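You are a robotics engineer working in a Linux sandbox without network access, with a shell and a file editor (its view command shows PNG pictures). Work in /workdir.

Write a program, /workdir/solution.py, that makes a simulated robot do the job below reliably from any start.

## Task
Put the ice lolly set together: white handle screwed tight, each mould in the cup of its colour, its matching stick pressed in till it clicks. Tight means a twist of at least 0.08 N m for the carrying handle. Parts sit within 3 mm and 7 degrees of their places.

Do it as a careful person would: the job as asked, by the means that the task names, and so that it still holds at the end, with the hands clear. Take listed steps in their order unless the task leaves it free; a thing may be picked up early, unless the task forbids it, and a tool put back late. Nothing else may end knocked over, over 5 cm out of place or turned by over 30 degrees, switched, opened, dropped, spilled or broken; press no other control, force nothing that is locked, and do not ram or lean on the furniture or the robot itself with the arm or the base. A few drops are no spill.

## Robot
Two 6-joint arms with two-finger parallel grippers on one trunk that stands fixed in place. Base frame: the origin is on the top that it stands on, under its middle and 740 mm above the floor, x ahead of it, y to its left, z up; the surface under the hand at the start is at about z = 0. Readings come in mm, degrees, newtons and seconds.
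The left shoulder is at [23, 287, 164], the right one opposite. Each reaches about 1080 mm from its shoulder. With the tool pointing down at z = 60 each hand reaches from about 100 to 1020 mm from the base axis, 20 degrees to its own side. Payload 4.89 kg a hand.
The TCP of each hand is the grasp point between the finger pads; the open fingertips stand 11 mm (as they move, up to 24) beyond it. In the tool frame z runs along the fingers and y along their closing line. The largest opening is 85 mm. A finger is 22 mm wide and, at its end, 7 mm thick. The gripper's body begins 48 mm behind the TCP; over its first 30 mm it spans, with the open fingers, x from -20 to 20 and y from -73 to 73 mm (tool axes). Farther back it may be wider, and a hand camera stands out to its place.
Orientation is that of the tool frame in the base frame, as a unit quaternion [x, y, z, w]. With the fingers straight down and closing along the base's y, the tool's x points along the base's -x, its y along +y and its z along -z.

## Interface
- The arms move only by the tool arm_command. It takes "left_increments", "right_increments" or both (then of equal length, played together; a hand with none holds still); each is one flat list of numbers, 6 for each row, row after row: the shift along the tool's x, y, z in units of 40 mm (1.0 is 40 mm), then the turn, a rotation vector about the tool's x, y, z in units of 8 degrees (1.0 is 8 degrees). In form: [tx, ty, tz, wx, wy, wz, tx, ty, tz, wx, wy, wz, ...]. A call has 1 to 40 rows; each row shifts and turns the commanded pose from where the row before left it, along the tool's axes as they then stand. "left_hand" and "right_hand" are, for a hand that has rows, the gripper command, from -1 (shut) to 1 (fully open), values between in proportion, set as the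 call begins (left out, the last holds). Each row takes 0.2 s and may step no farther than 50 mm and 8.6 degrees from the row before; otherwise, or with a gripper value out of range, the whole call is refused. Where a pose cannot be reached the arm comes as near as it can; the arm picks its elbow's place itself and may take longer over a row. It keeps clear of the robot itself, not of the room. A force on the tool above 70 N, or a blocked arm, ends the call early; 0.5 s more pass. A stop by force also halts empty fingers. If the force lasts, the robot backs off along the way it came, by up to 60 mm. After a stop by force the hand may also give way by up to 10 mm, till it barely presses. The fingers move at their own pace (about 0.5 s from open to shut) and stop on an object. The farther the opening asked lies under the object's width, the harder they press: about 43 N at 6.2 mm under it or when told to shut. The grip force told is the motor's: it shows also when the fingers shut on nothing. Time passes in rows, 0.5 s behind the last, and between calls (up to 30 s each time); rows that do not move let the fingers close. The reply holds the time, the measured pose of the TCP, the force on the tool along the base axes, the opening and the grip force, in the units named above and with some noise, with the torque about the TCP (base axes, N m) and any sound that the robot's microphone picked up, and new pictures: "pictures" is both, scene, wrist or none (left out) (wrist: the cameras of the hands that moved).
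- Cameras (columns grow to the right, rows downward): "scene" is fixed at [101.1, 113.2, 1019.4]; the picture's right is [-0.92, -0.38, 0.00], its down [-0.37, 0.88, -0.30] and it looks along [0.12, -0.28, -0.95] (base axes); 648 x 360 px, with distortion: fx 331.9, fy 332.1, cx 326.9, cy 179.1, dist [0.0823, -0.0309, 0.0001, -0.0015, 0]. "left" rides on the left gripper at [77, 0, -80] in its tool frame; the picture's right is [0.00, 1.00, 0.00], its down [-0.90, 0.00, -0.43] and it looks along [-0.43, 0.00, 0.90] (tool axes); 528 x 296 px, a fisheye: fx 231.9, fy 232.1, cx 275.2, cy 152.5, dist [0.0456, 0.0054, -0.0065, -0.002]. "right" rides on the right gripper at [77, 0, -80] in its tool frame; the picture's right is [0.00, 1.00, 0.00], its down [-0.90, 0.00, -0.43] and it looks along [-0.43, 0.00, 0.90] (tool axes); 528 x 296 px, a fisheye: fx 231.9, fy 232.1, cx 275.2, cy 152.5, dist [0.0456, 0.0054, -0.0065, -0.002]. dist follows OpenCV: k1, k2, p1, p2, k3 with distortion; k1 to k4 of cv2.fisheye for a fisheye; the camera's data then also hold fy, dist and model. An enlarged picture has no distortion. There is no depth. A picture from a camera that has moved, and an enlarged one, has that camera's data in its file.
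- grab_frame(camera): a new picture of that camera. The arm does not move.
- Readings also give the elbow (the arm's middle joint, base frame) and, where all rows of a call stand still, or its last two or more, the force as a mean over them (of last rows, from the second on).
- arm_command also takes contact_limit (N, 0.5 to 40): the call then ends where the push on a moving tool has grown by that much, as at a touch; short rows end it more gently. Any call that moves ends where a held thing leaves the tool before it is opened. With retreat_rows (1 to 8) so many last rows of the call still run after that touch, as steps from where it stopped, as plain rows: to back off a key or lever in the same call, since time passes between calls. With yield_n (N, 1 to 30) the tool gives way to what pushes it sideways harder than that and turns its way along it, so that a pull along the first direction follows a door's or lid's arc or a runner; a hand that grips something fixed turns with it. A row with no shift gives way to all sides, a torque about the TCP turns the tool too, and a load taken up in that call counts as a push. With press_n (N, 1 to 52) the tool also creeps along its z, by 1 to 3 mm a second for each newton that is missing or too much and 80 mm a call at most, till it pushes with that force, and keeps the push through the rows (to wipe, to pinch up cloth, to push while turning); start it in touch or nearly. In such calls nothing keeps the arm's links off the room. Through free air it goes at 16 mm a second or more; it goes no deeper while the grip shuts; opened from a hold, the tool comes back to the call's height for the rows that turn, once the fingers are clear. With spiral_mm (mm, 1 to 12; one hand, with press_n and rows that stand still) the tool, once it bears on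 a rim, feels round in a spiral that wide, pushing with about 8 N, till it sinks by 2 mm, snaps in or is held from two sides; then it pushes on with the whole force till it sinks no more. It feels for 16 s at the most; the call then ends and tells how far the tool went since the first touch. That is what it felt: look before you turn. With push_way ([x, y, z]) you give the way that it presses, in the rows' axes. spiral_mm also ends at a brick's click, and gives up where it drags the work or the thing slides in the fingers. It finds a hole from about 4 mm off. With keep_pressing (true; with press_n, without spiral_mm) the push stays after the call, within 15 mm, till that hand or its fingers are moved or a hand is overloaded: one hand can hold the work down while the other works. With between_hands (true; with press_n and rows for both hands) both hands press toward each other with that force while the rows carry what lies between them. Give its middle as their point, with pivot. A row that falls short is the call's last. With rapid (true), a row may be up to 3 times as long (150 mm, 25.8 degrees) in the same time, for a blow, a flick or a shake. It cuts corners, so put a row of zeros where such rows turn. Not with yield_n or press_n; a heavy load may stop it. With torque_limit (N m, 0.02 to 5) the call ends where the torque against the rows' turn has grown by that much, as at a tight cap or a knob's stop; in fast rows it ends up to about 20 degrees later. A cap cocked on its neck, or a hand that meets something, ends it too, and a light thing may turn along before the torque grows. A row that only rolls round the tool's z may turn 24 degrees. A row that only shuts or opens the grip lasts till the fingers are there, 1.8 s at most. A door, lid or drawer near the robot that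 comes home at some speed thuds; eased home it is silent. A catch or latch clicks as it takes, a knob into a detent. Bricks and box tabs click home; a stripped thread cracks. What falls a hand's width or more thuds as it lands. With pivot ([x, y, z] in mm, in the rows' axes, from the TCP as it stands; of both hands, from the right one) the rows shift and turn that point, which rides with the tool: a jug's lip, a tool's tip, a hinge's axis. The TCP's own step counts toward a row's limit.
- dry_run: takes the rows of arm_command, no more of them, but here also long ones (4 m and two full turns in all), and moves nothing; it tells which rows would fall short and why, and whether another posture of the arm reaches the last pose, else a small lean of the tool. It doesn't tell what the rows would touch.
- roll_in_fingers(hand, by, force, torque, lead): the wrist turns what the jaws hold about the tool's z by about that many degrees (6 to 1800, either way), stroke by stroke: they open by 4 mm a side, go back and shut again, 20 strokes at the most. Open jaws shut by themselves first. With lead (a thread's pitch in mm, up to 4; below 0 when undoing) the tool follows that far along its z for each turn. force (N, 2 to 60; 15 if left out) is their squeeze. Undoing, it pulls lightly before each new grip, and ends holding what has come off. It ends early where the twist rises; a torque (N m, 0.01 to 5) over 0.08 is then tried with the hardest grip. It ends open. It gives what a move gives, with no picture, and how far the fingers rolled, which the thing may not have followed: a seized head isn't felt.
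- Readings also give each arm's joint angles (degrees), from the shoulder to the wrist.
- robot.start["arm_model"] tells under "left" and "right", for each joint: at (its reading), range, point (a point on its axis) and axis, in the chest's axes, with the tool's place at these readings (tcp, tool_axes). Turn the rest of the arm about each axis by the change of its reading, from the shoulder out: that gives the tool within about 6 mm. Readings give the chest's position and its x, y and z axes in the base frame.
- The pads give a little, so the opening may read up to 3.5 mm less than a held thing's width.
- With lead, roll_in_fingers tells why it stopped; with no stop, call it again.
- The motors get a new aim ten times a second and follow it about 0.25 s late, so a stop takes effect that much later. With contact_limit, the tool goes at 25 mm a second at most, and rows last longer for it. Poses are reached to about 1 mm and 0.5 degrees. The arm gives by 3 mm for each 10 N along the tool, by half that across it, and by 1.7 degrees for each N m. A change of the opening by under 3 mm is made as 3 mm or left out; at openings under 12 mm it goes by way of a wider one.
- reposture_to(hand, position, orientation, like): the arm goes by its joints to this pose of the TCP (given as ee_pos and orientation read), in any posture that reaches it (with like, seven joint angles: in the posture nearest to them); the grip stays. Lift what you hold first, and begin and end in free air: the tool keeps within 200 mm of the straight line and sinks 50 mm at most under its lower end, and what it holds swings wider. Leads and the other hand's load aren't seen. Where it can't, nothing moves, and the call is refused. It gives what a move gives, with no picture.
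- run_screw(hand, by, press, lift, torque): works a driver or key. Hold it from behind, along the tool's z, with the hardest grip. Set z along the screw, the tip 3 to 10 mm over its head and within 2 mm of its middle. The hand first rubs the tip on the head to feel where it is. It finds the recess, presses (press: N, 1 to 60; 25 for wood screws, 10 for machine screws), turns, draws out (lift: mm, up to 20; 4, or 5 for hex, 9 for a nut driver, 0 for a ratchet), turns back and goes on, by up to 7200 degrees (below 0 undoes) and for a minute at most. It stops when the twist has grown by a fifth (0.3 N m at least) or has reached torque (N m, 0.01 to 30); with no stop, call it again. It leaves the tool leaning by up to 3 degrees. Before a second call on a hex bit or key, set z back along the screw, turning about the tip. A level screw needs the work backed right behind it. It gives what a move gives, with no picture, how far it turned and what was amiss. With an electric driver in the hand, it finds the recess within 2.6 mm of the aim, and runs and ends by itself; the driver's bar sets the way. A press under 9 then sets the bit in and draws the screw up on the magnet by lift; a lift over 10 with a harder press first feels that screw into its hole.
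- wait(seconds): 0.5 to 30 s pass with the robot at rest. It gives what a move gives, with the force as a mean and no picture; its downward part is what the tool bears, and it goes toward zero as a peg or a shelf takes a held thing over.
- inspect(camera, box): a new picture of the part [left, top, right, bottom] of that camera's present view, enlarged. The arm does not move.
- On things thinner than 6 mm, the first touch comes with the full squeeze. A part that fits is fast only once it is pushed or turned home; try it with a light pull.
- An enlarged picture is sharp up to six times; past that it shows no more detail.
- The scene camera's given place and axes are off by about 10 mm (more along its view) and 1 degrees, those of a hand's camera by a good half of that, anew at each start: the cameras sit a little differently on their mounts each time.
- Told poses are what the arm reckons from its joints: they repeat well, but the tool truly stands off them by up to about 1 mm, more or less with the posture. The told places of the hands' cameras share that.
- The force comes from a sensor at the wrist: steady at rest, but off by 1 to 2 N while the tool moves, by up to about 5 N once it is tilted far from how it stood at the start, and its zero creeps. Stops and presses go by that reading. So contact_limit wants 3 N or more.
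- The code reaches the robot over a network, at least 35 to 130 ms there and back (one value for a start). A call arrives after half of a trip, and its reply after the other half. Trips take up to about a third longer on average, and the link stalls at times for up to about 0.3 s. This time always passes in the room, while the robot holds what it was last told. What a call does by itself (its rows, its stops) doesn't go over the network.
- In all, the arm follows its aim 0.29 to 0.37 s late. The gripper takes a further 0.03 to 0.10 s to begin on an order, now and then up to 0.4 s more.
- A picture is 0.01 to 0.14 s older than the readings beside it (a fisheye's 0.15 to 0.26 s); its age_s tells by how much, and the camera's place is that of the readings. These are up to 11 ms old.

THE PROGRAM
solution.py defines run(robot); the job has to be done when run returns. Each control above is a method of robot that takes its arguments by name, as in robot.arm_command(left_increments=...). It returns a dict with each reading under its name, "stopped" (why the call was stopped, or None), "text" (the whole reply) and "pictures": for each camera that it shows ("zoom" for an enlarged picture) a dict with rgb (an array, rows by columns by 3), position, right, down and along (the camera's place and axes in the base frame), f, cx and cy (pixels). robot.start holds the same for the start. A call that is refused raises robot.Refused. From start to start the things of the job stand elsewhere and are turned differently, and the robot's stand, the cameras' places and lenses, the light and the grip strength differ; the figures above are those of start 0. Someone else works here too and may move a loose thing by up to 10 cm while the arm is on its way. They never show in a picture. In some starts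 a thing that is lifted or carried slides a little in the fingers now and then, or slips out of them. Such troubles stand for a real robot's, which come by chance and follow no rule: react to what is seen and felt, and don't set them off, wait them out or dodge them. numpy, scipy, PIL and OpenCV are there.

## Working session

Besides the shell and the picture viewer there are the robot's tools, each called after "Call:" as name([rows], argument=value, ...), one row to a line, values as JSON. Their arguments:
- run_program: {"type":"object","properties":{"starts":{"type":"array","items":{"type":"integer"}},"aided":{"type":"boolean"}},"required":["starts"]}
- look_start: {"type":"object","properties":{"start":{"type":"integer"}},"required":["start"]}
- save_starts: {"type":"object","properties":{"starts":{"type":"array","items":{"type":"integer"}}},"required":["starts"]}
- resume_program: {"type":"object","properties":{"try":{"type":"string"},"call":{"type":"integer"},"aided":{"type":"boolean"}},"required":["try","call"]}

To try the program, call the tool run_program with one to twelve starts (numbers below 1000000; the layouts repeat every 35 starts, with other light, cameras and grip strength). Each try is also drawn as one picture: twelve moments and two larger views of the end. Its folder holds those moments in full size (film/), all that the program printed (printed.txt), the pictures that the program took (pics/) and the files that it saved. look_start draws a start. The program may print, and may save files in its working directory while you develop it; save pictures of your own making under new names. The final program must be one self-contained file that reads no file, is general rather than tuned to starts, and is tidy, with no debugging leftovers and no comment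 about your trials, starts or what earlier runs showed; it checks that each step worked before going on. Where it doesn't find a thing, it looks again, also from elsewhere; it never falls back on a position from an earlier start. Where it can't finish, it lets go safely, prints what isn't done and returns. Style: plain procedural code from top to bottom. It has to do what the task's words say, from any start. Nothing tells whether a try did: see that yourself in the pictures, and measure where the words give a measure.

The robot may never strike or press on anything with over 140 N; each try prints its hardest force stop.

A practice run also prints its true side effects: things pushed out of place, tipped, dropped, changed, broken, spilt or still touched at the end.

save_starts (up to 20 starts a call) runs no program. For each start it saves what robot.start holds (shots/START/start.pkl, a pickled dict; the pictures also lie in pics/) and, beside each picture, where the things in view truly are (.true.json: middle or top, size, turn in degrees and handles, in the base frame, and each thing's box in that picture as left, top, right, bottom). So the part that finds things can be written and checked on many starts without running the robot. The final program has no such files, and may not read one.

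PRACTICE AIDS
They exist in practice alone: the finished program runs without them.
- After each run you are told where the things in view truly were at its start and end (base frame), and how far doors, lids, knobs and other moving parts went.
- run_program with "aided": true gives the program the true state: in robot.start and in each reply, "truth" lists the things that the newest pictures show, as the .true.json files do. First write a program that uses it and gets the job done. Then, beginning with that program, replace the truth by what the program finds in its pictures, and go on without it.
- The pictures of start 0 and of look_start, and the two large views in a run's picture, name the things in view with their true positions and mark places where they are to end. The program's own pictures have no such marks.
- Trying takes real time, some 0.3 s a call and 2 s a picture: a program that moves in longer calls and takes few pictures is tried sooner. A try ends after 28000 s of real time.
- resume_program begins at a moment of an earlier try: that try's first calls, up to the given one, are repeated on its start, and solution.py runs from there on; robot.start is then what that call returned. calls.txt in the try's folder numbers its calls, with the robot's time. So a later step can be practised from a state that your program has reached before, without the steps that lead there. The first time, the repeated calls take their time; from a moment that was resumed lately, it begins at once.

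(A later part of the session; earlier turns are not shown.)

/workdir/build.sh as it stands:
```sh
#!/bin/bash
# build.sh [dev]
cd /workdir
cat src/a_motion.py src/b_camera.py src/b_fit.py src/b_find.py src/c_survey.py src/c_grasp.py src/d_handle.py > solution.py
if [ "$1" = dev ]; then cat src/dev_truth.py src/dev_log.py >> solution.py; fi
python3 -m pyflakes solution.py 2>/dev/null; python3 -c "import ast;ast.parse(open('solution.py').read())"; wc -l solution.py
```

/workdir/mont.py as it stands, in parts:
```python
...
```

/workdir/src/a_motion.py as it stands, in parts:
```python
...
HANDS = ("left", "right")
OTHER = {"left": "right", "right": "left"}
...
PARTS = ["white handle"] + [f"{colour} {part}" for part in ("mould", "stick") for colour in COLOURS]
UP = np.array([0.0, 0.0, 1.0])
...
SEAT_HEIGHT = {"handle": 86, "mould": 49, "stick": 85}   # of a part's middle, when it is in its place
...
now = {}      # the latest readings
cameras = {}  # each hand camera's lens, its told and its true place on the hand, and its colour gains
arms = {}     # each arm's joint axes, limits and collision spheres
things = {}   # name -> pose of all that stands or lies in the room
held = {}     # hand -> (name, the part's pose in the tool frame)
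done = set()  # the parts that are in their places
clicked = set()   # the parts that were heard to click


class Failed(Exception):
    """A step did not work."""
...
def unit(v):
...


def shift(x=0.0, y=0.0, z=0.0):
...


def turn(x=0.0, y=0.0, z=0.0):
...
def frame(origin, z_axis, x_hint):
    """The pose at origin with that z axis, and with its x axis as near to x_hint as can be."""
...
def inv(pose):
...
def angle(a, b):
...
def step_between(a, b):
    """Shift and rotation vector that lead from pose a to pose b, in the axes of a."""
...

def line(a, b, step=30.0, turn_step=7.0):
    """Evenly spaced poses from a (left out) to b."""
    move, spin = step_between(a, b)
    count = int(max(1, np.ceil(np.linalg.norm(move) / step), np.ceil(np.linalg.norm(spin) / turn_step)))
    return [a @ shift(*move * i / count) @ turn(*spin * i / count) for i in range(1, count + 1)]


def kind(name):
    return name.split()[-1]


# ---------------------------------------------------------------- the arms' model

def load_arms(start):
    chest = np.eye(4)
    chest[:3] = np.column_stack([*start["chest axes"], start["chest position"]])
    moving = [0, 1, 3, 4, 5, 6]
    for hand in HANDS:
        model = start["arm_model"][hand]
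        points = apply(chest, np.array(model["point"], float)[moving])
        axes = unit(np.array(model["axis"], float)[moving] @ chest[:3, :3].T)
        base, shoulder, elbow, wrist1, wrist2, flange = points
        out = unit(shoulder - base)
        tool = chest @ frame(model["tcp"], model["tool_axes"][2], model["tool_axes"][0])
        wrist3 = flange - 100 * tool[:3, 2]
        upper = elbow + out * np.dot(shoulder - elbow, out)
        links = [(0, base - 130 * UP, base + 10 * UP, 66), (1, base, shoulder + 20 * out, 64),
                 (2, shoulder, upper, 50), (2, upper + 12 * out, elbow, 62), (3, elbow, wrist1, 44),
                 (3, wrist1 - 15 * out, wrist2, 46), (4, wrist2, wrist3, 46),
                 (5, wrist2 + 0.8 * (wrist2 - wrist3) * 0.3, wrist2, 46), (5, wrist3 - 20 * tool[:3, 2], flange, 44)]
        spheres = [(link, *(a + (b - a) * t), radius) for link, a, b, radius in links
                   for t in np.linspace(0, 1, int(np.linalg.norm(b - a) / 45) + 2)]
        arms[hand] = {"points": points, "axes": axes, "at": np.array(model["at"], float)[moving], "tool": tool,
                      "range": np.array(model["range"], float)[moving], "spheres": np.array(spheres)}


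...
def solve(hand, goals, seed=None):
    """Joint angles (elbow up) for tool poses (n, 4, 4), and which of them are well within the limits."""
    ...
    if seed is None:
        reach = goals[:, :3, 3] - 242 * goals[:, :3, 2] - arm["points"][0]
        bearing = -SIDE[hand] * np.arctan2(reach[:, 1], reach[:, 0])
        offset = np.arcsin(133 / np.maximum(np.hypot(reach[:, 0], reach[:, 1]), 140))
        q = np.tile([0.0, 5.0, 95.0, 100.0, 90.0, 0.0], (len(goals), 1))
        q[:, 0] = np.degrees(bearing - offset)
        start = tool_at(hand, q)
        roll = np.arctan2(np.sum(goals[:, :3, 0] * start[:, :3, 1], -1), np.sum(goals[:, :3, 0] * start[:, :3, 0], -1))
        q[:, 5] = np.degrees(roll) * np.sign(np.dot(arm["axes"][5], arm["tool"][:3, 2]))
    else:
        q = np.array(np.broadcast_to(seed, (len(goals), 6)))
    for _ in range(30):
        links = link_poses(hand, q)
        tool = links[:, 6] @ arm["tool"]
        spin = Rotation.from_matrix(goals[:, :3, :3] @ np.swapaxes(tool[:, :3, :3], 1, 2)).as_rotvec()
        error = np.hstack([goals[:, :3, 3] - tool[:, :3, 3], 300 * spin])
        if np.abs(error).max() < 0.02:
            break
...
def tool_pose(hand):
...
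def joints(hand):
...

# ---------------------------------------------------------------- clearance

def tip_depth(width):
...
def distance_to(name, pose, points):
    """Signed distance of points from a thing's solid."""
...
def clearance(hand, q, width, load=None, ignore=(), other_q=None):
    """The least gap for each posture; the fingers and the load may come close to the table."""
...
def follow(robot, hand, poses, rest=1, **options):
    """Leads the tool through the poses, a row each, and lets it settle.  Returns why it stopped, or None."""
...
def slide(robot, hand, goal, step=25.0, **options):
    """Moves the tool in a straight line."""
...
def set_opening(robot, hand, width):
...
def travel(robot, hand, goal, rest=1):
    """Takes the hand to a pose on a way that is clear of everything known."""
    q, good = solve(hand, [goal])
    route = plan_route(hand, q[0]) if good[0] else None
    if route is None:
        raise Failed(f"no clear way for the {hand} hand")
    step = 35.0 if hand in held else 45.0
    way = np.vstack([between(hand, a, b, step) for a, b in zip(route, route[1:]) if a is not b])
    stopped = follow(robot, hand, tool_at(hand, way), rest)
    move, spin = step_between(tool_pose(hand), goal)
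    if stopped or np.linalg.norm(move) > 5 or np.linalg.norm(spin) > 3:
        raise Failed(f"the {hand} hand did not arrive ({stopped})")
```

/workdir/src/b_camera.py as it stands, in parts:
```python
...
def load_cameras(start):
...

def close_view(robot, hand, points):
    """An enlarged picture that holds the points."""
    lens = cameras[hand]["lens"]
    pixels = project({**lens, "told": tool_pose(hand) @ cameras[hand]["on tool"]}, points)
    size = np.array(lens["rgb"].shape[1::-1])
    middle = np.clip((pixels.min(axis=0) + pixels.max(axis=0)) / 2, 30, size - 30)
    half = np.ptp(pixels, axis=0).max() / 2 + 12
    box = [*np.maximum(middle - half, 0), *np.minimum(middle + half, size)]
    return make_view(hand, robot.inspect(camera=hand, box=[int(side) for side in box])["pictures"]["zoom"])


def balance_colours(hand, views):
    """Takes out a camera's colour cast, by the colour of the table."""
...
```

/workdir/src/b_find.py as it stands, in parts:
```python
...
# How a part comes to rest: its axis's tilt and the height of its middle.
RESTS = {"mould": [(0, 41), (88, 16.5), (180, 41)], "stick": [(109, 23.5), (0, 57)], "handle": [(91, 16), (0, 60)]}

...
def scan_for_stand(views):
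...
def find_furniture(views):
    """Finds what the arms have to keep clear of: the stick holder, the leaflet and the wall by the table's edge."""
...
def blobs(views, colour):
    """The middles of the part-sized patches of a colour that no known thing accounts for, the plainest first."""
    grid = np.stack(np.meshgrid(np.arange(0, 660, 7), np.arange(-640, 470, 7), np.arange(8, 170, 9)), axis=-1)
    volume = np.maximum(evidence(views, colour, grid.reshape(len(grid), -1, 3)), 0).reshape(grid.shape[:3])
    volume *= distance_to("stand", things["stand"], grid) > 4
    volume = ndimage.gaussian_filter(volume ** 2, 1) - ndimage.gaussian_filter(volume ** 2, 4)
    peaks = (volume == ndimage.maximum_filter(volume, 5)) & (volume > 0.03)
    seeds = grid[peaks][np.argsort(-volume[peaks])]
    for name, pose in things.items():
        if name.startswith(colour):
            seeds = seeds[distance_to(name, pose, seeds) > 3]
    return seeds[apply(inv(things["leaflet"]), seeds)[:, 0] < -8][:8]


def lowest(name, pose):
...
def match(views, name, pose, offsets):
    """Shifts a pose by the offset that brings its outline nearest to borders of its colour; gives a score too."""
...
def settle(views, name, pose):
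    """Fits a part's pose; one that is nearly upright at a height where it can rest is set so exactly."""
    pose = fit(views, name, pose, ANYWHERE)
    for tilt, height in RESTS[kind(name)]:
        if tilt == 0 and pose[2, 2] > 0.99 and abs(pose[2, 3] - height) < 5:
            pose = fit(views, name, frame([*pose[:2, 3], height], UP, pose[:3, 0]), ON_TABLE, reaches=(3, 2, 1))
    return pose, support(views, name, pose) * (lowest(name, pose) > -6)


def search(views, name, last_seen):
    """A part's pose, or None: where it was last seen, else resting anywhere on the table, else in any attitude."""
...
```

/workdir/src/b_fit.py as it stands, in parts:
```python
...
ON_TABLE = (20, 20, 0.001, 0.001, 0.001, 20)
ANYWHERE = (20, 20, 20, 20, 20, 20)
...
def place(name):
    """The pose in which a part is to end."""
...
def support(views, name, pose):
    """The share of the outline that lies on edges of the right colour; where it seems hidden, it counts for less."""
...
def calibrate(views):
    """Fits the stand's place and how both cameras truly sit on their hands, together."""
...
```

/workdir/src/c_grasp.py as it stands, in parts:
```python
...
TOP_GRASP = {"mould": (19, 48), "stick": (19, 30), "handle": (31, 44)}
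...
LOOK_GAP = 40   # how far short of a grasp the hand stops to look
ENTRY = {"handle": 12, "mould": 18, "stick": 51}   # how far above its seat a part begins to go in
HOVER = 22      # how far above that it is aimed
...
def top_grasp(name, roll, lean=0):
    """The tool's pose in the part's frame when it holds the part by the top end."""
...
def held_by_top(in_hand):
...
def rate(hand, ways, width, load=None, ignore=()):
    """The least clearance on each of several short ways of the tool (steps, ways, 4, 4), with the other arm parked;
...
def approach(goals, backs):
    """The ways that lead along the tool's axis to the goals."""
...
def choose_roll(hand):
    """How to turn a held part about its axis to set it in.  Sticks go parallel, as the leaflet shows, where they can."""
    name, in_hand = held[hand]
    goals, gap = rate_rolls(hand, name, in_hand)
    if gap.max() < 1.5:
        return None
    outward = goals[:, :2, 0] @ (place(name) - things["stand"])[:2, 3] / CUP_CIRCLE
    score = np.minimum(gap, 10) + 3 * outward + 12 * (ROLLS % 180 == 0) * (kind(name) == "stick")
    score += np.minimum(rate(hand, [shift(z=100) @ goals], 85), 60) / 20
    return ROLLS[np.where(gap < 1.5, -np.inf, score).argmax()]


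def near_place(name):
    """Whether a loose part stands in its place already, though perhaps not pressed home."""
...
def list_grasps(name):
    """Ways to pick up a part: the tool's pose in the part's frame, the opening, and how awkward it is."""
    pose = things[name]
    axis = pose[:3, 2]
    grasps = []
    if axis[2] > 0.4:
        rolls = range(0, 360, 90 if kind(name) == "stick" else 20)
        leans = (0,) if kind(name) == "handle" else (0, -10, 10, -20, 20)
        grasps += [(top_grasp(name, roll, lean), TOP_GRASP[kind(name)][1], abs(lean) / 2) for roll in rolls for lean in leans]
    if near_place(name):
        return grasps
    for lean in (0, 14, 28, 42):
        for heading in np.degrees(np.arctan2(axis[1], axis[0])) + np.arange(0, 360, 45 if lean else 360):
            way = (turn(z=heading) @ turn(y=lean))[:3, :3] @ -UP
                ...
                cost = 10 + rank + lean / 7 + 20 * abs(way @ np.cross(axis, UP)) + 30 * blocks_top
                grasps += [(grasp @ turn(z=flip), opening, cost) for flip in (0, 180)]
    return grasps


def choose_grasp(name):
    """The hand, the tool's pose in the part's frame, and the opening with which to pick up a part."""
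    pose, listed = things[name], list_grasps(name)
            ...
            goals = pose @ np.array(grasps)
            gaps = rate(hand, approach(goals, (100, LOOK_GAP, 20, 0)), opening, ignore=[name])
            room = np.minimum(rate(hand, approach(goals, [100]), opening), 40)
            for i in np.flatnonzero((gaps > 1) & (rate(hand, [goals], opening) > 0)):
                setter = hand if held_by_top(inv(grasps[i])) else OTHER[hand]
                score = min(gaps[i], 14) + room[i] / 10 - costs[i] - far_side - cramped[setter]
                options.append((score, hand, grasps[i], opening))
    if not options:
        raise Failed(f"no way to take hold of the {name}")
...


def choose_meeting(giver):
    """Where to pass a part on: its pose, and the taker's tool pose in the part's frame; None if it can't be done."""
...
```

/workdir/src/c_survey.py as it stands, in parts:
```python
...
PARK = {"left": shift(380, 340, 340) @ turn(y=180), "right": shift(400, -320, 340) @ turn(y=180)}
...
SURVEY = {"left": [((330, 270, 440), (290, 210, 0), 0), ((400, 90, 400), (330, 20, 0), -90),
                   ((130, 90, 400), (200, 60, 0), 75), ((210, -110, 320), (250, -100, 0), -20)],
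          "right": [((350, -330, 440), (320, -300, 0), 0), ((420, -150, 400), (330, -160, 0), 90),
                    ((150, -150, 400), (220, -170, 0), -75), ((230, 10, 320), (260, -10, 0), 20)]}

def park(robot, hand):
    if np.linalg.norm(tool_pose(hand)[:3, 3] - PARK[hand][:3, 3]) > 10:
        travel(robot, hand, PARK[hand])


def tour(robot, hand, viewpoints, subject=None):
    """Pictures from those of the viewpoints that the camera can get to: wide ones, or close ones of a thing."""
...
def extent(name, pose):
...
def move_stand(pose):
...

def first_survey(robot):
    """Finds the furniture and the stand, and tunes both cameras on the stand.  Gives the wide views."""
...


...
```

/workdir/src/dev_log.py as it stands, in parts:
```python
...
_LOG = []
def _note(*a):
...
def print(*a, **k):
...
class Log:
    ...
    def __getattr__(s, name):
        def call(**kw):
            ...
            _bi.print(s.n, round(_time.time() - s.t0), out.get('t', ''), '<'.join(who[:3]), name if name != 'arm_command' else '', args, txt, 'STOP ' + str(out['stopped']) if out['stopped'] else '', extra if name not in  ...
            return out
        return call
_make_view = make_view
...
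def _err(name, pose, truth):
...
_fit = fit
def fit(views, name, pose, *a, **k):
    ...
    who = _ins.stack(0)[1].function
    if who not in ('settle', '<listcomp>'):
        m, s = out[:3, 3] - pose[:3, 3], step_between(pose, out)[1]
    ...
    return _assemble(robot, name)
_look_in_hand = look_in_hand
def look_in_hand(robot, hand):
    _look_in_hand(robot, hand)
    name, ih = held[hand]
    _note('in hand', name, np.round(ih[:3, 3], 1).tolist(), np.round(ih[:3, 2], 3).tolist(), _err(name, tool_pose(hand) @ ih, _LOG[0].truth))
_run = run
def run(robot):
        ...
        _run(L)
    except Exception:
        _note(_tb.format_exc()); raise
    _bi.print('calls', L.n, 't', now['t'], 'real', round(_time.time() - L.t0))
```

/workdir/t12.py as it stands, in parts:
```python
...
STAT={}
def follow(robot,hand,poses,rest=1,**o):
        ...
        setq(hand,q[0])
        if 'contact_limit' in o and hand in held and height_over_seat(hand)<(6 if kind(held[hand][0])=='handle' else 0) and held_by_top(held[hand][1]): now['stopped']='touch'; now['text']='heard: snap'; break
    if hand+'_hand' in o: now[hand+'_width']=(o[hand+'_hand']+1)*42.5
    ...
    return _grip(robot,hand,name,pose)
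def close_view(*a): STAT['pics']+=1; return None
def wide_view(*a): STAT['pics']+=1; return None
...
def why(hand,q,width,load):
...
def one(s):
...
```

```bash
cd /workdir; cp -r src src_old1; cat > src/d_handle.py <<'E'


# ---------------------------------------------------------------- holding parts

# How far a held part may be off, along and about the tool's axes: as it was gripped, and once it has slid.
AS_GRIPPED = (2, 1.5, 3, 0.5, 1.5, 0.5)
SLID = (4, 2, 4, 0.7, 5, 0.5)


def raise_hand(robot, hand, height):
    """Takes the tool straight up, as near to that height as it gets."""
    pose = tool_pose(hand)
    goals = np.array([shift(z=rise) @ pose for rise in np.arange(0, max(height - pose[2, 3], 0) + 10, 10)])
    q, good = solve(hand, goals, joints(hand))
    gaps = np.where(good, clearance(hand, q, now[hand + "_width"]), -1000)
    blocked = np.flatnonzero(gaps < min(gaps[0] - 2, 1))
    last = blocked[0] - 1 if len(blocked) else len(goals) - 1
    if last > 0:
        slide(robot, hand, goals[last], step=30)


def back_off(robot, hand, distance):
    slide(robot, hand, tool_pose(hand) @ shift(z=-distance))


def held_pose(hand):
    return tool_pose(hand) @ held[hand][1]


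def has_hold(hand):
    return now[hand + "_width"] > 2.5 and now[hand + "_grip_force"] > 8


def check_hold(hand):
    if not has_hold(hand):
        raise Failed(f"the {held.pop(hand)[0]} has left the {hand} hand")


def grip(robot, hand, name, pose):
    """Shuts the fingers on a part, which they centre and square.  Tells whether they have it."""
    in_hand = inv(tool_pose(hand)) @ pose
    width = set_opening(robot, hand, 0)
    axis = unit(in_hand[:3, 2] * [1, 0, 1])
    spot = np.dot([0, 0, 10] - in_hand[:3, 3], axis)
    least, most = {"mould": (28, 38), "stick": (10, 21) if spot > 0 else (2.5, 12),
                   "handle": (26, 32) if spot > 25 else (12, 17)}[kind(name)]
    if not (has_hold(hand) and least < width < most):
        return False
    edgewise = kind(name) == "stick" and width > (15 if spot > 0 else 7)
    held[hand] = (name, frame(in_hand[:3, 3] * [1, 0, 1], axis, [0, 1, 0] if edgewise else np.cross([0, 1, 0], axis)))
    return True


def let_go(robot, hand, opening):
    set_opening(robot, hand, opening)
    things[held[hand][0]] = held_pose(hand)
    del held[hand]


def find_in_hand(views, hand):
    """Measures how a part sits in the fingers: much as before, unless it has plainly slid.  Tells whether it is seen."""
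    name, in_hand = held[hand]
    tool = tool_pose(hand)
    pose = fit(views, name, tool @ in_hand, AS_GRIPPED, tool, reaches=(4, 3, 2, 2, 1.5, 1, 1))
    to_beat = support(views, name, pose) + 0.12
    if to_beat < 0.85:
        offsets = np.mgrid[-15:16:3, 0:1, -12:31:3].reshape(3, -1).T @ tool[:3, :3].T
        swung = [tool @ shift(z=10) @ turn(y=swing) @ shift(z=-10) @ in_hand for swing in range(-42, 43, 7)]
        rough = sorted((match(views, name, start, offsets) for start in swung), key=lambda option: -option[0])[:3]
        for start in [pose] + [start for _, start in rough]:
            slid = fit(views, name, start, SLID, tool)
            if support(views, name, slid) > to_beat:
                pose, to_beat = slid, support(views, name, slid)
    seen = support(views, name, pose) > 0.3
    if seen:
        held[hand] = (name, inv(tool) @ pose)
    return seen


def pick_up(robot, name):
    """Takes hold of a loose part, after a close look at it.  Gives the hand."""
    for _ in range(3):
        hand, grasp, opening = choose_grasp(name)
        park(robot, OTHER[hand])
        set_opening(robot, hand, opening)
        planned = things[name]
        travel(robot, hand, planned @ grasp @ shift(z=-100), rest=0)
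        slide(robot, hand, planned @ grasp @ shift(z=-LOOK_GAP), rest=2)
        views = [close_view(robot, hand, extent(name, planned), 8)]
        pose = fit(views, name, planned, (9, 9, 0.3, 0.5, 0.5, 9))
        if support(views, name, pose) < 0.35:
            raise Failed(f"the {name} is not where it was")
        things[name] = pose
        if alike(planned, pose, 5, 8):
            break
        back_off(robot, hand, 60)
    goal = things[name] @ grasp
    slide(robot, hand, goal @ shift(z=-LOOK_GAP), rest=0)
    slide(robot, hand, goal, step=5, contact_limit=4)
    if not alike(tool_pose(hand), goal, 4, 3):
        back_off(robot, hand, LOOK_GAP)
        raise Failed(f"something is in the way of the {name}")
    if not grip(robot, hand, name, things[name]):
        set_opening(robot, hand, max(opening, now[hand + "_width"] + 10))
        back_off(robot, hand, LOOK_GAP)
        raise Failed(f"the {hand} hand missed the {name}")
    del things[name]
    return hand


def lift(robot, hand):
    """Lifts a part that has just been gripped till it hangs clear of the others."""
    name, in_hand = held[hand]
    if held_by_top(in_hand):
        way_out = held_pose(hand)[:3, 2] * (60 if kind(name) == "stick" else 25)
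        slide(robot, hand, shift(*way_out) @ tool_pose(hand), rest=0)
    raise_hand(robot, hand, tool_pose(hand)[2, 3] + 95 - lowest(name, held_pose(hand)))
    check_hold(hand)


def put_down(robot, hand):
    """Sets a held part down on a free spot of the table."""
    name, in_hand = held[hand]
    park(robot, OTHER[hand])
    attitude = turn(y=180)
    if held_by_top(in_hand):
        attitude = turn(y=120) if kind(name) == "stick" else inv(in_hand @ shift(*inv(in_hand)[:3, 3]))
    height = 25 - lowest(name, attitude @ in_hand)
    goals = np.array([shift(x, y, height) @ turn(z=heading) @ attitude for heading in range(0, 360, 60)
                      for x in range(160, 441, 40) for y in range(-400, 201, 40)])
    middles = (goals @ in_hand)[:, :3, 3] * [1, 1, 0] + 20 * UP
    room = np.min([distance_to(other, pose, middles) - 50 for other, pose in things.items()], axis=0)
    room = np.minimum(room, rate(hand, [shift(z=rise) @ goals for rise in (80, 0, -25)], 85) + 15)
    goal = goals[np.argmax(np.minimum(room, 50) - np.linalg.norm(middles - tool_pose(hand)[:3, 3], axis=1) / 30)]
    travel(robot, hand, shift(z=80) @ goal)
    slide(robot, hand, shift(z=15) @ goal, rest=0)
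    slide(robot, hand, shift(z=-35) @ goal, step=4, contact_limit=3)
    let_go(robot, hand, now[hand + "_width"] + 25)
    back_off(robot, hand, LOOK_GAP)
    raise_hand(robot, hand, 200)


def meet(robot, giver):
    """Holds a part out to the other hand, which comes up to it and looks.  Gives that hand's pose in the part's frame."""
    name, taker = held[giver][0], OTHER[giver]
    for _ in range(3):
        park(robot, taker)
        meeting = choose_meeting(giver)
        if meeting is None:
            break
        pose, grasp = meeting
        set_opening(robot, taker, TOP_GRASP[kind(name)][1] + 8)
        travel(robot, giver, pose @ inv(held[giver][1]))
        travel(robot, taker, pose @ grasp @ shift(z=-100), rest=0)
        slide(robot, taker, pose @ grasp @ shift(z=-LOOK_GAP), rest=2)
        seen = has_hold(giver) and find_in_hand([close_view(robot, taker, extent(name, pose), 12)], giver)
        if seen and alike(pose, held_pose(giver), 8, 8):
            return grasp
        back_off(robot, taker, 60)
        check_hold(giver)
    put_down(robot, giver)
    raise Failed(f"the {name} has to be taken anew")


def hand_over(robot, giver):
    """Passes a part to the other hand, which takes it by its top end.  Gives that hand."""
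    name, taker = held[giver][0], OTHER[giver]
    grasp = meet(robot, giver)
    goal, opening = held_pose(giver) @ grasp, now[taker + "_width"]
    slide(robot, taker, goal @ shift(z=-LOOK_GAP), rest=0)
    slide(robot, taker, goal, step=5, contact_limit=4)
    if not (alike(tool_pose(taker), goal, 5, 3) and grip(robot, taker, name, held_pose(giver))):
        set_opening(robot, taker, opening)
        back_off(robot, taker, 80)
        raise Failed(f"the {taker} hand did not get the {name}")
    set_opening(robot, giver, now[giver + "_width"] + 20)
    del held[giver]
    back_off(robot, giver, 70)
    check_hold(taker)
    return taker


# ---------------------------------------------------------------- setting parts in

def look_at_stand(robot, hand, points):
    """Takes a close view of the stand and of the points, and fits the stand's place anew."""
    views = [close_view(robot, hand, np.vstack([extent("stand", things["stand"]), points]))]
    poses = [fit(views, "stand", things["stand"], ON_TABLE)]
    if support(views, "stand", poses[0]) < 0.55:
        poses += [fit(views, "stand", poses[0] @ turn(z=yaw), ON_TABLE) for yaw in range(12, 360, 12)]
    stand = max(poses, key=lambda pose: support(views, "stand", pose))
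    if support(views, "stand", stand) < 0.3:
        raise Failed("the stand is not where it was")
    move_stand(stand)
    return views


def aim(robot, hand):
    """Brings a held part over its place, by what the camera sees of both.  Gives the tool's pose with the part seated."""
    name = held[hand][0]
    park(robot, OTHER[hand])
    check_hold(hand)
    seen = find_in_hand([close_view(robot, hand, extent(name, held_pose(hand)), 12)], hand)
    roll = choose_roll(hand) if seen else None
    if roll is None:
        put_down(robot, hand)
        raise Failed(f"the {name} has to be taken anew")
    seat, hover = place(name) @ turn(z=roll), shift(z=ENTRY[kind(name)] + HOVER)
    travel(robot, hand, shift(z=max(75, 150 - seat[2, 3])) @ seat @ inv(held[hand][1]))
    for _ in range(4):
        slide(robot, hand, hover @ seat @ inv(held[hand][1]), rest=2)
        check_hold(hand)
        stand = things["stand"]
        views = look_at_stand(robot, hand, extent(name, held_pose(hand)))
        if not alike(stand, things["stand"], 20, 20):
            raise Failed("the stand has moved")
        find_in_hand(views, hand)
        seat = place(name) @ turn(z=roll)
        if kind(name) == "stick":
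            mould = name.replace("stick", "mould")
            found = fit(views, mould, place(mould), (1, 1, 0.1, 1, 1, 0.1), reaches=(3, 2, 1.5, 1, 1))
            seat[:2, 3] = (found @ shift(z=41))[:2, 3]
        if alike(hover @ seat, held_pose(hand), 4, 4):
            break
    return seat @ inv(held[hand][1])


def height_over_seat(hand):
    return held_pose(hand)[2, 3] - SEAT_HEIGHT[kind(held[hand][0])]


def press(robot, hand, force, **options):
    """Pushes straight down."""
    follow(robot, hand, [], press_n=force, push_way=list(-tool_pose(hand)[2, :3]), **options)


def set_in(robot, hand):
    """Lowers a held part into its place, till it bears there."""
    name = held[hand][0]
    clicked.discard(name)
    for _ in range(3):
        goal = aim(robot, hand)
        slide(robot, hand, shift(z=tool_pose(hand)[2, 3] - goal[2, 3]) @ goal, rest=0)
        slide(robot, hand, shift(z=ENTRY[kind(name)] + 6) @ goal)
        touched = slide(robot, hand, shift(z=-8) @ goal, step=3, contact_limit=5)
        check_hold(hand)
        if touched and name not in clicked and height_over_seat(hand) > (9 if kind(name) == "handle" else 4):
            press(robot, hand, 10, rest=3, spiral_mm=4)
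            check_hold(hand)
        if name in clicked or (touched and height_over_seat(hand) < 9):
            return
        slide(robot, hand, shift(z=ENTRY[kind(name)] + HOVER - height_over_seat(hand)) @ tool_pose(hand))
    raise Failed(f"the {name} does not go in")


def press_home(robot, hand):
    """Presses a stick in, harder each time, till it clicks."""
    name = held[hand][0]
    for force in (12, 22, 35):
        if name not in clicked:
            press(robot, hand, force, rest=8)
    return name in clicked


def twist(robot, hand, degrees, step, **options):
    """Rolls the tool about its own z.  Gives why it stopped, or None."""
    count = max(1, int(np.ceil(abs(degrees) / step)))
    rows = [0, 0, 0, 0, 0, float(degrees) / count / 8] * count + [0] * 12
    now.update(robot.arm_command(**{hand + "_increments": rows}, **options))
    return now["stopped"]


def screw_tight(robot, hand):
    """Screws the handle onto the stud, stroke by stroke.  The push keeps the stand from turning along."""
    start = tool_pose(hand)
    axis = frame((held_pose(hand) @ shift(z=-60))[:3, 3], -UP, start[:3, 0])
    first_turn = [axis @ turn(z=degrees) @ inv(axis) @ start for degrees in np.arange(6, min(120, 170 - wrist_roll(hand)), 6)]
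    at_end = follow(robot, hand, first_turn, press_n=8, torque_limit=0.15)
    over_knob = np.array([*axis[:2, 3], SEAT_HEIGHT["handle"] + top_grasp("handle", 0)[2, 3] + 3])
    for _ in range(9):
        set_opening(robot, hand, TOP_GRASP["handle"][1])
        slide(robot, hand, frame(over_knob, -UP, tool_pose(hand)[:3, 0]))
        twist(robot, hand, -170 - wrist_roll(hand), 24)
        now.update(robot.wait(seconds=0.5))
        resting = now[hand + "_ft_torque"][2]
        if not 26 < set_opening(robot, hand, 0) < 32:
            return False
        for _ in range(6 if at_end else 0):
            twist(robot, hand, 7, 2, press_n=12)
            if now[hand + "_ft_torque"][2] - resting > 0.2:
                return True
        at_end = twist(robot, hand, 165 - wrist_roll(hand), 20, press_n=8, torque_limit=0.15)
    return False


def assemble(robot, name):
    """Takes a part from where it is to its place, makes it fast, and looks whether it sits there."""
    for hand in list(held):
        if held[hand][0] != name:
            put_down(robot, hand)
    if not held and name not in things:
        raise Failed(f"the {name} is not to be seen")
    seated = not held and near_place(name)
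    hand = next(iter(held)) if held else pick_up(robot, name)
    if not seated:
        lift(robot, hand)
        if not held_by_top(held[hand][1]):
            hand = hand_over(robot, hand)
        set_in(robot, hand)
    if kind(name) == "handle":
        fast = screw_tight(robot, hand)
    elif kind(name) == "stick":
        fast = press_home(robot, hand) or seated
    else:
        press(robot, hand, 5, rest=3)
        fast = True
    let_go(robot, hand, TOP_GRASP[kind(name)][1])
    back_off(robot, hand, 45)
    if not fast:
        raise Failed(f"the {name} is not fast yet")
    done.add(name)
    things[name] = place(name)
    raise_hand(robot, hand, 190)
    if not in_place(look_at_stand(robot, hand, extent(name, place(name))), name):
        raise Failed(f"the {name} does not seem to sit in its place")


# ---------------------------------------------------------------- the job

def next_part():
    """The part to go on with: of the first kind that is not finished, the one in a hand or the least troublesome."""
    todo = [name for name in PARTS if name not in done and setbacks[name] < PATIENCE
            and (kind(name) != "stick" or name.replace("stick", "mould") in done)]
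    todo = [name for name in todo if kind(name) == kind(todo[0])]
    return min(todo, key=lambda name: (name not in in_hands(), setbacks[name]), default=None)


def recover(robot):
    """After a step that failed: takes note of what the hands still hold, and raises them."""
    now.update(robot.wait(seconds=1))
    for hand in sorted(HANDS, key=lambda hand: hand in held):
        if hand in held and not has_hold(hand):
            del held[hand]
        raise_hand(robot, hand, 200)


def run(robot):
    now.update(robot.start)
    load_arms(robot.start)
    load_cameras(robot.start)
    things.update(room=np.eye(4), walls=shift(760, -535), leaflet=shift(455) @ turn(y=36))
    for hand in HANDS:
        slide(robot, hand, shift(z=max(0, 350 - tool_pose(hand)[2, 3])) @ tool_pose(hand), step=45)
    while setbacks["survey"] < PATIENCE:
        name = "survey"
        try:
            survey(robot)
            if not next_part():
                break
            while name := next_part():
                assemble(robot, name)
        except (Failed, robot.Refused) as trouble:
            print(f"{name}: {trouble}")
            setbacks[name] += 1
            recover(robot)
    for hand in HANDS:
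        try:
            if hand in held:
                put_down(robot, hand)
            park(robot, hand)
        except (Failed, robot.Refused) as trouble:
            print(trouble)
    missing = [name for name in PARTS if name not in done]
    print("Not done: " + ", ".join(missing) if missing else "The set is put together.")
E
python3 - <<'E'
import re
def sub(f,a,b):
    s=open(f).read(); assert s.count(a)==1,(f,a,s.count(a)); open(f,'w').write(s.replace(a,b))
A='src/a_motion.py'
sub(A,'''clicked = set()   # the parts that were heard to click
''','''clicked = set()   # the parts that were heard to click
setbacks = dict.fromkeys(PARTS + ["survey"], 0)   # how often each went wrong
PATIENCE = 6      # so many setbacks, and it is given up
''')
sub(A,'''def line(a, b, step''','''def alike(a, b, distance, degrees):
    move, spin = step_between(a, b)
    return np.linalg.norm(move) < distance and np.linalg.norm(spin) < degrees


def line(a, b, step''')
sub(A,'''    move, spin = step_between(tool_pose(hand), goal)
    if stopped or np.linalg.norm(move) > 5 or np.linalg.norm(spin) > 3:
''','''    if stopped or not alike(tool_pose(hand), goal, 5, 3):
''')
sub(A,'''        q[:, 5] = np.degrees(roll) * np.sign(np.dot(arm["axes"][5], arm["tool"][:3, 2]))
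''','''        q[:, 5] = np.degrees(roll) * arm["roll sense"]
''')
sub(A,'''"range": np.array(model["range"], float)[moving], "spheres": np.array(spheres)}
''','''"range": np.array(model["range"], float)[moving], "spheres": np.array(spheres),
                      "roll sense": np.sign(np.dot(axes[5], tool[:3, 2]))}
''')
sub(A,'''# ---------------------------------------------------------------- clearance
''','''def wrist_roll(hand):
    """The last joint's angle, counted in the sense that screws in."""
    return arms[hand]["roll sense"] * now[hand + "_joint angles"][6]


# ---------------------------------------------------------------- clearance
''')
sub(A,'''def kind(name):
    return name.split()[-1]
''','''def kind(name):
    return name.split()[-1]


def in_hands():
    return [name for name, _ in held.values()]
''')
B='src/b_camera.py'
sub(B,'''def close_view(robot, hand, points):
    """An enlarged picture that holds the points."""
    lens = cameras[hand]["lens"]
''','''def close_view(robot, hand, points, margin=0):
    """An enlarged picture that holds the points, with a margin in mm round them."""
    lens = cameras[hand]["lens"]
    points = np.vstack([points + margin * way for way in np.vstack([np.eye(3), -np.eye(3)])])
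''')
F='src/b_find.py'
sub(F,'''RESTS = {"mould": [(0, 41), (88, 16.5), (180, 41)], "stick": [(109, 23.5), (0, 57)], "handle": [(91, 16), (0, 60)]}''',
'''RESTS = {"mould": [(0, 41), (88, 16.5), (180, 41)], "stick": [(108.5, 23.5), (0, 57)], "handle": [(91, 16), (0, 60)]}''')
sub(F,'''np.arange(0, 660, 7)''','''np.arange(-91, 660, 7)''')
sub(F,'''    """Fits a part's pose; one that is nearly upright at a height where it can rest is set so exactly."""
    pose = fit(views, name, pose, ANYWHERE)
    for tilt, height in RESTS[kind(name)]:
        if tilt == 0 and pose[2, 2] > 0.99 and abs(pose[2, 3] - height) < 5:
            pose = fit(views, name, frame([*pose[:2, 3], height], UP, pose[:3, 0]), ON_TABLE, reaches=(3, 2, 1))
''','''    """Fits a part's pose; one that is nearly as it would rest is set so exactly."""
    pose = fit(views, name, pose, ANYWHERE)
    for tilt, height in RESTS[kind(name)]:
        if abs(angle(pose[:3, 2], UP) - tilt) < 8 and abs(pose[2, 3] - height) < 5:
            axis = (turn(z=np.degrees(np.arctan2(pose[1, 2], pose[0, 2]))) @ turn(y=tilt))[:3, 2]
            pose = fit(views, name, frame([*pose[:2, 3], height], axis, pose[:3, 0]), ON_TABLE, reaches=(3, 2, 1))
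''')
G='src/c_grasp.py'
sub(G,'''    score += np.minimum(rate(hand, [shift(z=100) @ goals], 85), 60) / 20
''','''    score += np.minimum(rate(hand, [shift(z=100) @ goals], 85), 60) / 20
    if kind(name) == "handle":
        score -= np.maximum(arms[hand]["roll sense"] * solve(hand, goals)[0][:, 5] - 40, 0) / 10
''')
sub(G,'''                grasps += [(grasp @ turn(z=flip), opening, cost) for flip in (0, 180)]
''','''                grasps += [(grasp @ turn(z=flip + skew), opening + abs(skew) / 3, cost + abs(skew))
                           for flip in (0, 180) for skew in (0, -18, 18)]
''')
S='src/c_survey.py'
s=open(S).read()
i=s.index('def first_survey')
s=s[:i]+'''def in_place(views, name):
    """Whether a part that has been set in is seen there."""
    return support(views, name, fit(views, name, place(name), (1,) * 6, reaches=(3, 2, 1))) > 0.25


def look_round(robot, spread=0):
    """Wide views of the table by both cameras; with a spread (mm), from other places than usual."""
    views = []
    for hand in sorted(HANDS, key=lambda hand: -np.linalg.norm(tool_pose(hand)[:3, 3] - PARK[hand][:3, 3])):
        aside = DICE.normal(0, [spread, spread, 0], (len(SURVEY[hand]), 3))
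        views += tour(robot, hand, [(eye + off, target + 1.5 * off, heading)
                                    for (eye, target, heading), off in zip(SURVEY[hand], aside)])
    if len(views) < 2:
        raise Failed("the cameras cannot get over the table")
    return views


def first_survey(robot):
    """Finds the furniture and the stand, and tunes both cameras on the stand.  Gives the wide views."""
    views = look_round(robot, 40 * (setbacks["survey"] > 0))
    for hand in {view["hand"] for view in views}:
        cameras[hand]["mount"] = np.eye(4)
        balance_colours(hand, [view for view in views if view["hand"] == hand])
    things["stand"] = scan_for_stand(views)
    calibrate(views)
    if support(views, "stand", things["stand"]) < 0.5:
        del things["stand"]
        raise Failed("the stand is not to be seen")
    find_furniture(views)
    middle = things["stand"][:3, 3]
    near = [(middle + turn(z=heading)[:3, :3] @ [-60, 0, 250], middle, heading) for heading in (-60, 60)]
    calibrate(views + [view for hand in (views[-1]["hand"], views[0]["hand"]) for view in tour(robot, hand, near, "stand")])
    return views


def survey(robot):
    """Looks over the whole table, checks the parts that are in place, and finds the others."""
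    if "stand" not in things:
        views = first_survey(robot)
    else:
        views = look_round(robot)
        poses = [fit(views, "stand", pose, ON_TABLE) for pose in (things["stand"], scan_for_stand(views))]
        move_stand(max(poses, key=lambda pose: support(views, "stand", pose)))
        find_furniture(views)
    for name in sorted(done, reverse=True):
        covered = kind(name) == "mould" and name.replace("mould", "stick") in done
        if not covered and not in_place(views, name):
            done.remove(name)
            setbacks[name] += 1
    last_seen = {name: things.pop(name, None) for name in PARTS if name not in done and name not in in_hands()}
    for spread in (0, 60, 90):
        missing = [name for name in last_seen if name not in things]
        if spread and any(setbacks[name] < PATIENCE for name in missing):
            views = views[:8] + look_round(robot, spread)
        for name in missing:
            pose = search(views, name, last_seen[name])
            if pose is not None:
                things[name] = pose
'''
s=s.replace('''

def park(''','''DICE = np.random.default_rng(0)


def park(''',1)
open(S,'w').write(s)
D='src/dev_log.py'
sub(D,'''_look_in_hand = look_in_hand
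def look_in_hand(robot, hand):
    _look_in_hand(robot, hand)
    name, ih = held[hand]
    _note('in hand', name, np.round(ih[:3, 3], 1).tolist(), np.round(ih[:3, 2], 3).tolist(), _err(name, tool_pose(hand) @ ih, _LOG[0].truth))
''','''_find_in_hand = find_in_hand
def find_in_hand(views, hand):
    before = held[hand][1]
    out = _find_in_hand(views, hand)
    name, ih = held[hand]
    _note('in hand', out, name, np.round(ih[:3, 3], 1).tolist(), 'moved', np.round(ih[:3, 3] - before[:3, 3], 1).tolist(), '%.1f' % angle(ih[:3, 2], before[:3, 2]), 'support %.2f' % support(views, name, held_pose(hand)), _err(name, held_pose(hand), _LOG[0].truth))
    return out
_in_place = in_place
def in_place(views, name):
    out = _in_place(views, name)
    _note('in place', out, name, 'support %.2f' % support(views, name, _fit(views, name, place(name), (1,) * 6, reaches=(3, 2, 1))), _err(name, place(name), [t for v in views for t in (v.get('truth') or [])]))
    return out
_LIMIT = 1500
''')
sub(D,"if who not in ('settle', '<listcomp>'):","if who not in ('settle', '<listcomp>', 'find_in_hand', 'in_place'):")
sub(D,"            return out\n        return call","            if out.get('t', 0) > _LIMIT: raise TimeoutError('dev limit')\n            return out\n        return call")
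sub(D,"    except Exception:\n        _note(_tb.format_exc()); raise","    except Exception as e:\n        _note(_tb.format_exc()); _bi.print('CRASH', repr(e))")
E
sed -n 1,16p src/c_survey.py; cat dv.py; ./build.sh dev
```

```text
# ---------------------------------------------------------------- looking round

PARK = {"left": shift(380, 340, 340) @ turn(y=180), "right": shift(400, -320, 340) @ turn(y=180)}
# Camera place, the point it looks at, and the way the fingers point from it.
SURVEY = {"left": [((330, 270, 440), (290, 210, 0), 0), ((400, 90, 400), (330, 20, 0), -90),
                   ((130, 90, 400), (200, 60, 0), 75), ((210, -110, 320), (250, -100, 0), -20)],
          "right": [((350, -330, 440), (320, -300, 0), 0), ((420, -150, 400), (330, -160, 0), 90),
                    ((150, -150, 400), (220, -170, 0), -75), ((230, 10, 320), (260, -10, 0), 20)]}
DICE = np.random.default_rng(0)


def park(robot, hand):
    if np.linalg.norm(tool_pose(hand)[:3, 3] - PARK[hand][:3, 3]) > 10:
        travel(robot, hand, PARK[hand])
from data import *
import time
for f in ('a_motion','b_camera','b_fit','b_find','c_survey','c_grasp','d_handle','dev_truth'):
    if os.path.exists(f'/workdir/src/{f}.py'): exec(compile(open(f'/workdir/src/{f}.py').read(),f,'exec'))
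def setup(d):
    st=load_start(d); now.clear(); now.update(st); load_arms(st); things.clear(); held.clear()
    vs=load_views(d)
    for v in vs:
        v.pop('robot',None)
    for v in vs[:2]:
        cameras[v['hand']]={'lens':v,'on tool':inv(tool_pose(v['hand']))@v['told'],'mount':np.eye(4),'gains':np.ones(3)}
    for h in HANDS: balance_colours(h,[v for v in vs[2:10] if v['hand']==h])
    T={}
    for v in vs[2:10]: T.update(truth_things(v['truth']))
    return vs,T
def draw(v,items,scale=1,reach=1.0,base=None):
    im=cv2.resize(v['rgb'] if base is None else base,None,fx=scale,fy=scale,interpolation=cv2.INTER_CUBIC).copy()
    for n,P in items:
        f=edges(v,n,P,reach); px=(project(v,f[:,:3])+0.5)*scale-0.5
        for p,r in zip(px,f):
            c=(255,255,255) if abs(r[6])<0.8+0.8*r[7] else (255,0,0) if r[8] else (0,255,255)
            if abs(r[6])<0.8+0.8*r[7] and n.startswith('white'): c=(0,0,255)
            cv2.circle(im,(int(round(p[0])),int(round(p[1]))),1 if v['dist'] is None else 0,c,-1)
    return im
def labels(v):
    pal={'table':(20,60,50),'wood':(160,120,80),'white':(255,255,255),'yellow':(255,255,0),'green':(0,255,0),'orange':(255,100,0),'pink':(255,100,180),'blue':(0,80,255),'purple':(150,0,255)}
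    im=np.zeros(v['rgb'].shape,np.uint8)
    for c,k in pal.items(): im[tint(v,c)>0]=k
    return im
1491 solution.py
```

```bash
cd /workdir; python3 - <<'E'
def sub(f,a,b):
    s=open(f).read(); assert s.count(a)==1,(f,a,s.count(a)); open(f,'w').write(s.replace(a,b))
sub('src/d_handle.py','''    if kind(name) == "handle":
        fast = screw_tight(robot, hand)
    elif kind(name) == "stick":
        fast = press_home(robot, hand) or seated
    else:
        press(robot, hand, 5, rest=3)
        fast = True
''','''    fast = True
    if kind(name) == "handle":
        fast = screw_tight(robot, hand)
    elif kind(name) == "stick":
        fast = press_home(robot, hand) or seated
''')
sub('t12.py',"now['stopped']='touch'; now['text']='heard: snap'; break","now['stopped']='touch'; clicked.add(held[hand][0]); break")
sub('t12.py',"def close_view(*a): STAT","def close_view(*a): STAT")
E
export OMP_NUM_THREADS=1 OPENBLAS_NUM_THREADS=1; time python3 t12.py 1 19 2>&1 | cut -c1-250 | tail -30
```

```text
1 views [4, 4] missing ['holder'] sim 587 pics 66 cpu 39
19 views [4, 4] missing [] sim 512 pics 61 cpu 40
      route right [ 41. -14. 144. 102.  89.   2.] [ 100. -201.   66.] [('holder', 2.0, 7), ('walls', 2.3, 2)] -> [ 47.  25. 109. 162.  66. -38.] [340. 211. 123.] [('self3', 43.3, 0), ('blue mould', 45.4, 6)]
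         direct [-6, -10, -8, -7, -1, -7, -2, 10, 22, 22, 16, 15, 12, 4, -4, -16, -15, -11, -9, -10, -6, 2, 15, 18, 19, 20, 17, 18, 22, 28, 37, 43, 43] [('yellow stick', -16.3, 6), ('purple mould', -0.1, 7)]
    FAIL orange stick [ 115. -189.   24.] no clear way for the right hand ['one', 'assemble', 'hand_over', 'meet', 'travel']
real	0m40.310s
user	1m15.895s
sys	0m2.525s
```

```bash
cd /workdir; export OMP_NUM_THREADS=1 OPENBLAS_NUM_THREADS=1; cat > t17.py <<'E'
import sys
src=open('t12.py').read().split("if __name__")[0]
exec(src)
_lift=lift
def lift(robot,hand):
    name=held[hand][0]
    if name=='orange stick':
        P=tool_pose(hand); print(np.round(P,2), {k:np.round(v[:3,3]) for k,v in things.items() if k in('holder','walls')}, np.round(things['holder'][:3,0],2), np.round(held_pose(hand)[:3,2],2))
        for lab,mv in (('up',lambda r:shift(z=r)@P),('back',lambda r:P@shift(z=-r))):
            for r in (0,10,20,40,60,80,100):
                q,g=solve(hand,[mv(r)],joints(hand)); print(lab,r,g,np.round(q[0]),why(hand,q[0],4,held[hand]))
    _lift(robot,hand)
print(one(19)[:200])
E
python3 t17.py; python3 mont.py shots/19/pics 1 648 360 000_scene.png 2>&1 | tail -1
```

```text
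[[  -0.69   -0.63   -0.36   99.9 ]
 [  -0.56    0.78   -0.3  -201.23]
 [   0.47    0.     -0.88   46.36]
 [   0.      0.      0.      1.  ]] {'walls': array([ 760., -547.,    0.]), 'holder': array([ 260., -200.,    0.])} [ 0. -1.  0.] [ 0.73  0.6  -0.33]
up 0 [ True] [ 41. -11. 145. 106.  89.   2.] [('holder', 2.0, 7), ('table', 2.3, 7)]
up 10 [ True] [ 41. -13. 144. 104.  89.   2.] [('holder', 2.0, 7), ('walls', 9.4, 2)]
up 20 [ True] [ 41. -14. 144. 102.  89.   2.] [('holder', 2.0, 7), ('walls', 2.3, 2)]
up 40 [ True] [ 41. -17. 142.  97.  89.   2.] [('walls', -10.3, 2), ('holder', 2.0, 7)]
up 60 [ True] [ 41. -19. 139.  92.  89.   2.] [('walls', -21.0, 2), ('holder', 5.3, 7)]
up 80 [ True] [ 41. -21. 137.  88.  89.   2.] [('walls', -29.8, 2), ('holder', 22.3, 7)]
up 100 [ True] [ 41. -23. 135.  84.  89.   2.] [('walls', -37.1, 2), ('holder', 41.5, 7)]
back 0 [ True] [ 41. -11. 145. 106.  89.   2.] [('holder', 2.0, 7), ('table', 2.3, 7)]
back 10 [ True] [ 41. -12. 144. 104.  89.   2.] [('holder', -1.6, 7), ('walls', 14.1, 2)]
back 20 [ True] [ 41. -12. 143. 103.  89.   2.] [('holder', -5.3, 7), ('walls', 11.5, 2)]
back 40 [ True] [ 41. -13. 140.  99.  89.   2.] [('holder', -11.0, 7), ('walls', 7.7, 2)]
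back 60 [ True] [ 41. -14. 137.  96.  89.   2.] [('holder', -6.7, 7), ('walls', 5.2, 2)]
back 80 [ True] [ 41. -14. 134.  93.  89.   2.] [('walls', 3.8, 2), ('holder', 11.0, 7)]
back 100 [ True] [ 41. -14. 131.  90.  89.   2.] [('walls', 3.5, 2), ('holder', 27.4, 7)]
19 views [4, 4] missing [] sim 512 pics 61 cpu 39
      route right [ 41. -14. 144. 102.  89.   2.] [ 100. -201.   66.] [('holder', 2.0, 7), ('walls', 2.3, 2)] -> [ 47.  25. 109. 162.  66. -38.] [340.
```

```bash
cd /workdir; export OMP_NUM_THREADS=1 OPENBLAS_NUM_THREADS=1; python3 - <<'E'
def sub(f,a,b):
    s=open(f).read(); assert s.count(a)==1,(f,a,s.count(a)); open(f,'w').write(s.replace(a,b))
sub('src/c_grasp.py','''            gaps = rate(hand, approach(goals, (100, LOOK_GAP, 20, 0)), opening, ignore=[name])
            room = np.minimum(rate(hand, approach(goals, [100]), opening), 40)
            for i in np.flatnonzero((gaps > 1) & (rate(hand, [goals], opening) > 0)):
                setter = hand if held_by_top(inv(grasps[i])) else OTHER[hand]
                score = min(gaps[i], 14) + room[i] / 10 - costs[i] - far_side - cramped[setter]
                options.append((score, hand, grasps[i], opening))
''','''            clear = np.flatnonzero(rate(hand, [goals], opening) > 0)
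            if len(clear) == 0:
                continue
            gaps = rate(hand, approach(goals[clear], (100, LOOK_GAP, 20, 0)), opening, ignore=[name])
            room = np.minimum(rate(hand, approach(goals[clear], [100]), opening), 40)
            lifted = rate(hand, [shift(z=rise) @ goals[clear] for rise in (0, 25, 50, 80)], 15, ignore=[name])
            for i, gap, merit in zip(clear, gaps, np.minimum(gaps, 14) + room / 10 + np.clip(lifted, -40, 0)):
                setter = hand if held_by_top(inv(grasps[i])) else OTHER[hand]
                if gap > 1:
                    options.append((merit - costs[i] - far_side - cramped[setter], hand, grasps[i], opening))
''')
E
python3 t17.py | tail -22
```

```text
[[-7.4000e-01 -6.7000e-01 -7.0000e-02  9.5470e+01]
 [-4.7000e-01  5.8000e-01 -6.7000e-01 -1.9568e+02]
 [ 4.9000e-01 -4.6000e-01 -7.4000e-01  4.4260e+01]
 [ 0.0000e+00  0.0000e+00  0.0000e+00  1.0000e+00]] {'walls': array([ 760., -547.,    0.]), 'holder': array([ 260., -200.,    0.])} [ 0. -1.  0.] [ 0.74  0.59 -0.33]
up 0 [ True] [ 62.   5. 135. 100. 104.  26.] [('holder', 2.0, 7), ('table', 2.4, 7)]
up 10 [ True] [ 62.   3. 134.  98. 104.  26.] [('holder', 2.0, 7), ('self3', 42.6, 0)]
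up 20 [ True] [ 62.   2. 134.  96. 104.  26.] [('holder', 2.0, 7), ('self3', 42.6, 0)]
up 40 [ True] [ 62.  -1. 132.  92. 104.  26.] [('holder', 2.0, 7), ('self3', 42.6, 0)]
up 60 [ True] [ 62.  -3. 131.  88. 104.  26.] [('holder', 5.3, 7), ('self3', 42.6, 0)]
up 80 [ True] [ 62.  -5. 129.  84. 104.  26.] [('holder', 22.3, 7), ('walls', 35.9, 2)]
up 100 [ True] [ 62.  -7. 127.  80. 104.  26.] [('walls', 24.0, 2), ('holder', 41.5, 7)]
back 0 [ True] [ 62.   5. 135. 100. 104.  26.] [('holder', 2.0, 7), ('table', 2.4, 7)]
back 10 [ True] [ 62.   5. 134.  98. 104.  27.] [('holder', 1.3, 7), ('self3', 42.7, 0)]
back 20 [ True] [ 63.   4. 132.  96. 104.  27.] [('holder', 0.6, 7), ('self3', 42.8, 0)]
back 40 [ True] [ 64.   4. 129.  93. 104.  28.] [('holder', -0.8, 7), ('room', 42.2, 4)]
back 60 [ True] [ 64.   4. 126.  90. 103.  28.] [('holder', 2.6, 7), ('room', 38.7, 4)]
back 80 [ True] [ 65.   5. 123.  87. 103.  29.] [('holder', 15.0, 7), ('room', 34.5, 3)]
back 100 [ True] [ 65.   5. 120.  84. 102.  29.] [('holder', 29.2, 7), ('room', 31.3, 4)]
19 views [4, 4] missing [] sim 552 pics 65 cpu 30
```

```bash
cd /workdir; ./build.sh dev; export OMP_NUM_THREADS=1 OPENBLAS_NUM_THREADS=1; (nice python3 t12.py > t12.out 2>&1 &)
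```

```text
1493 solution.py
```

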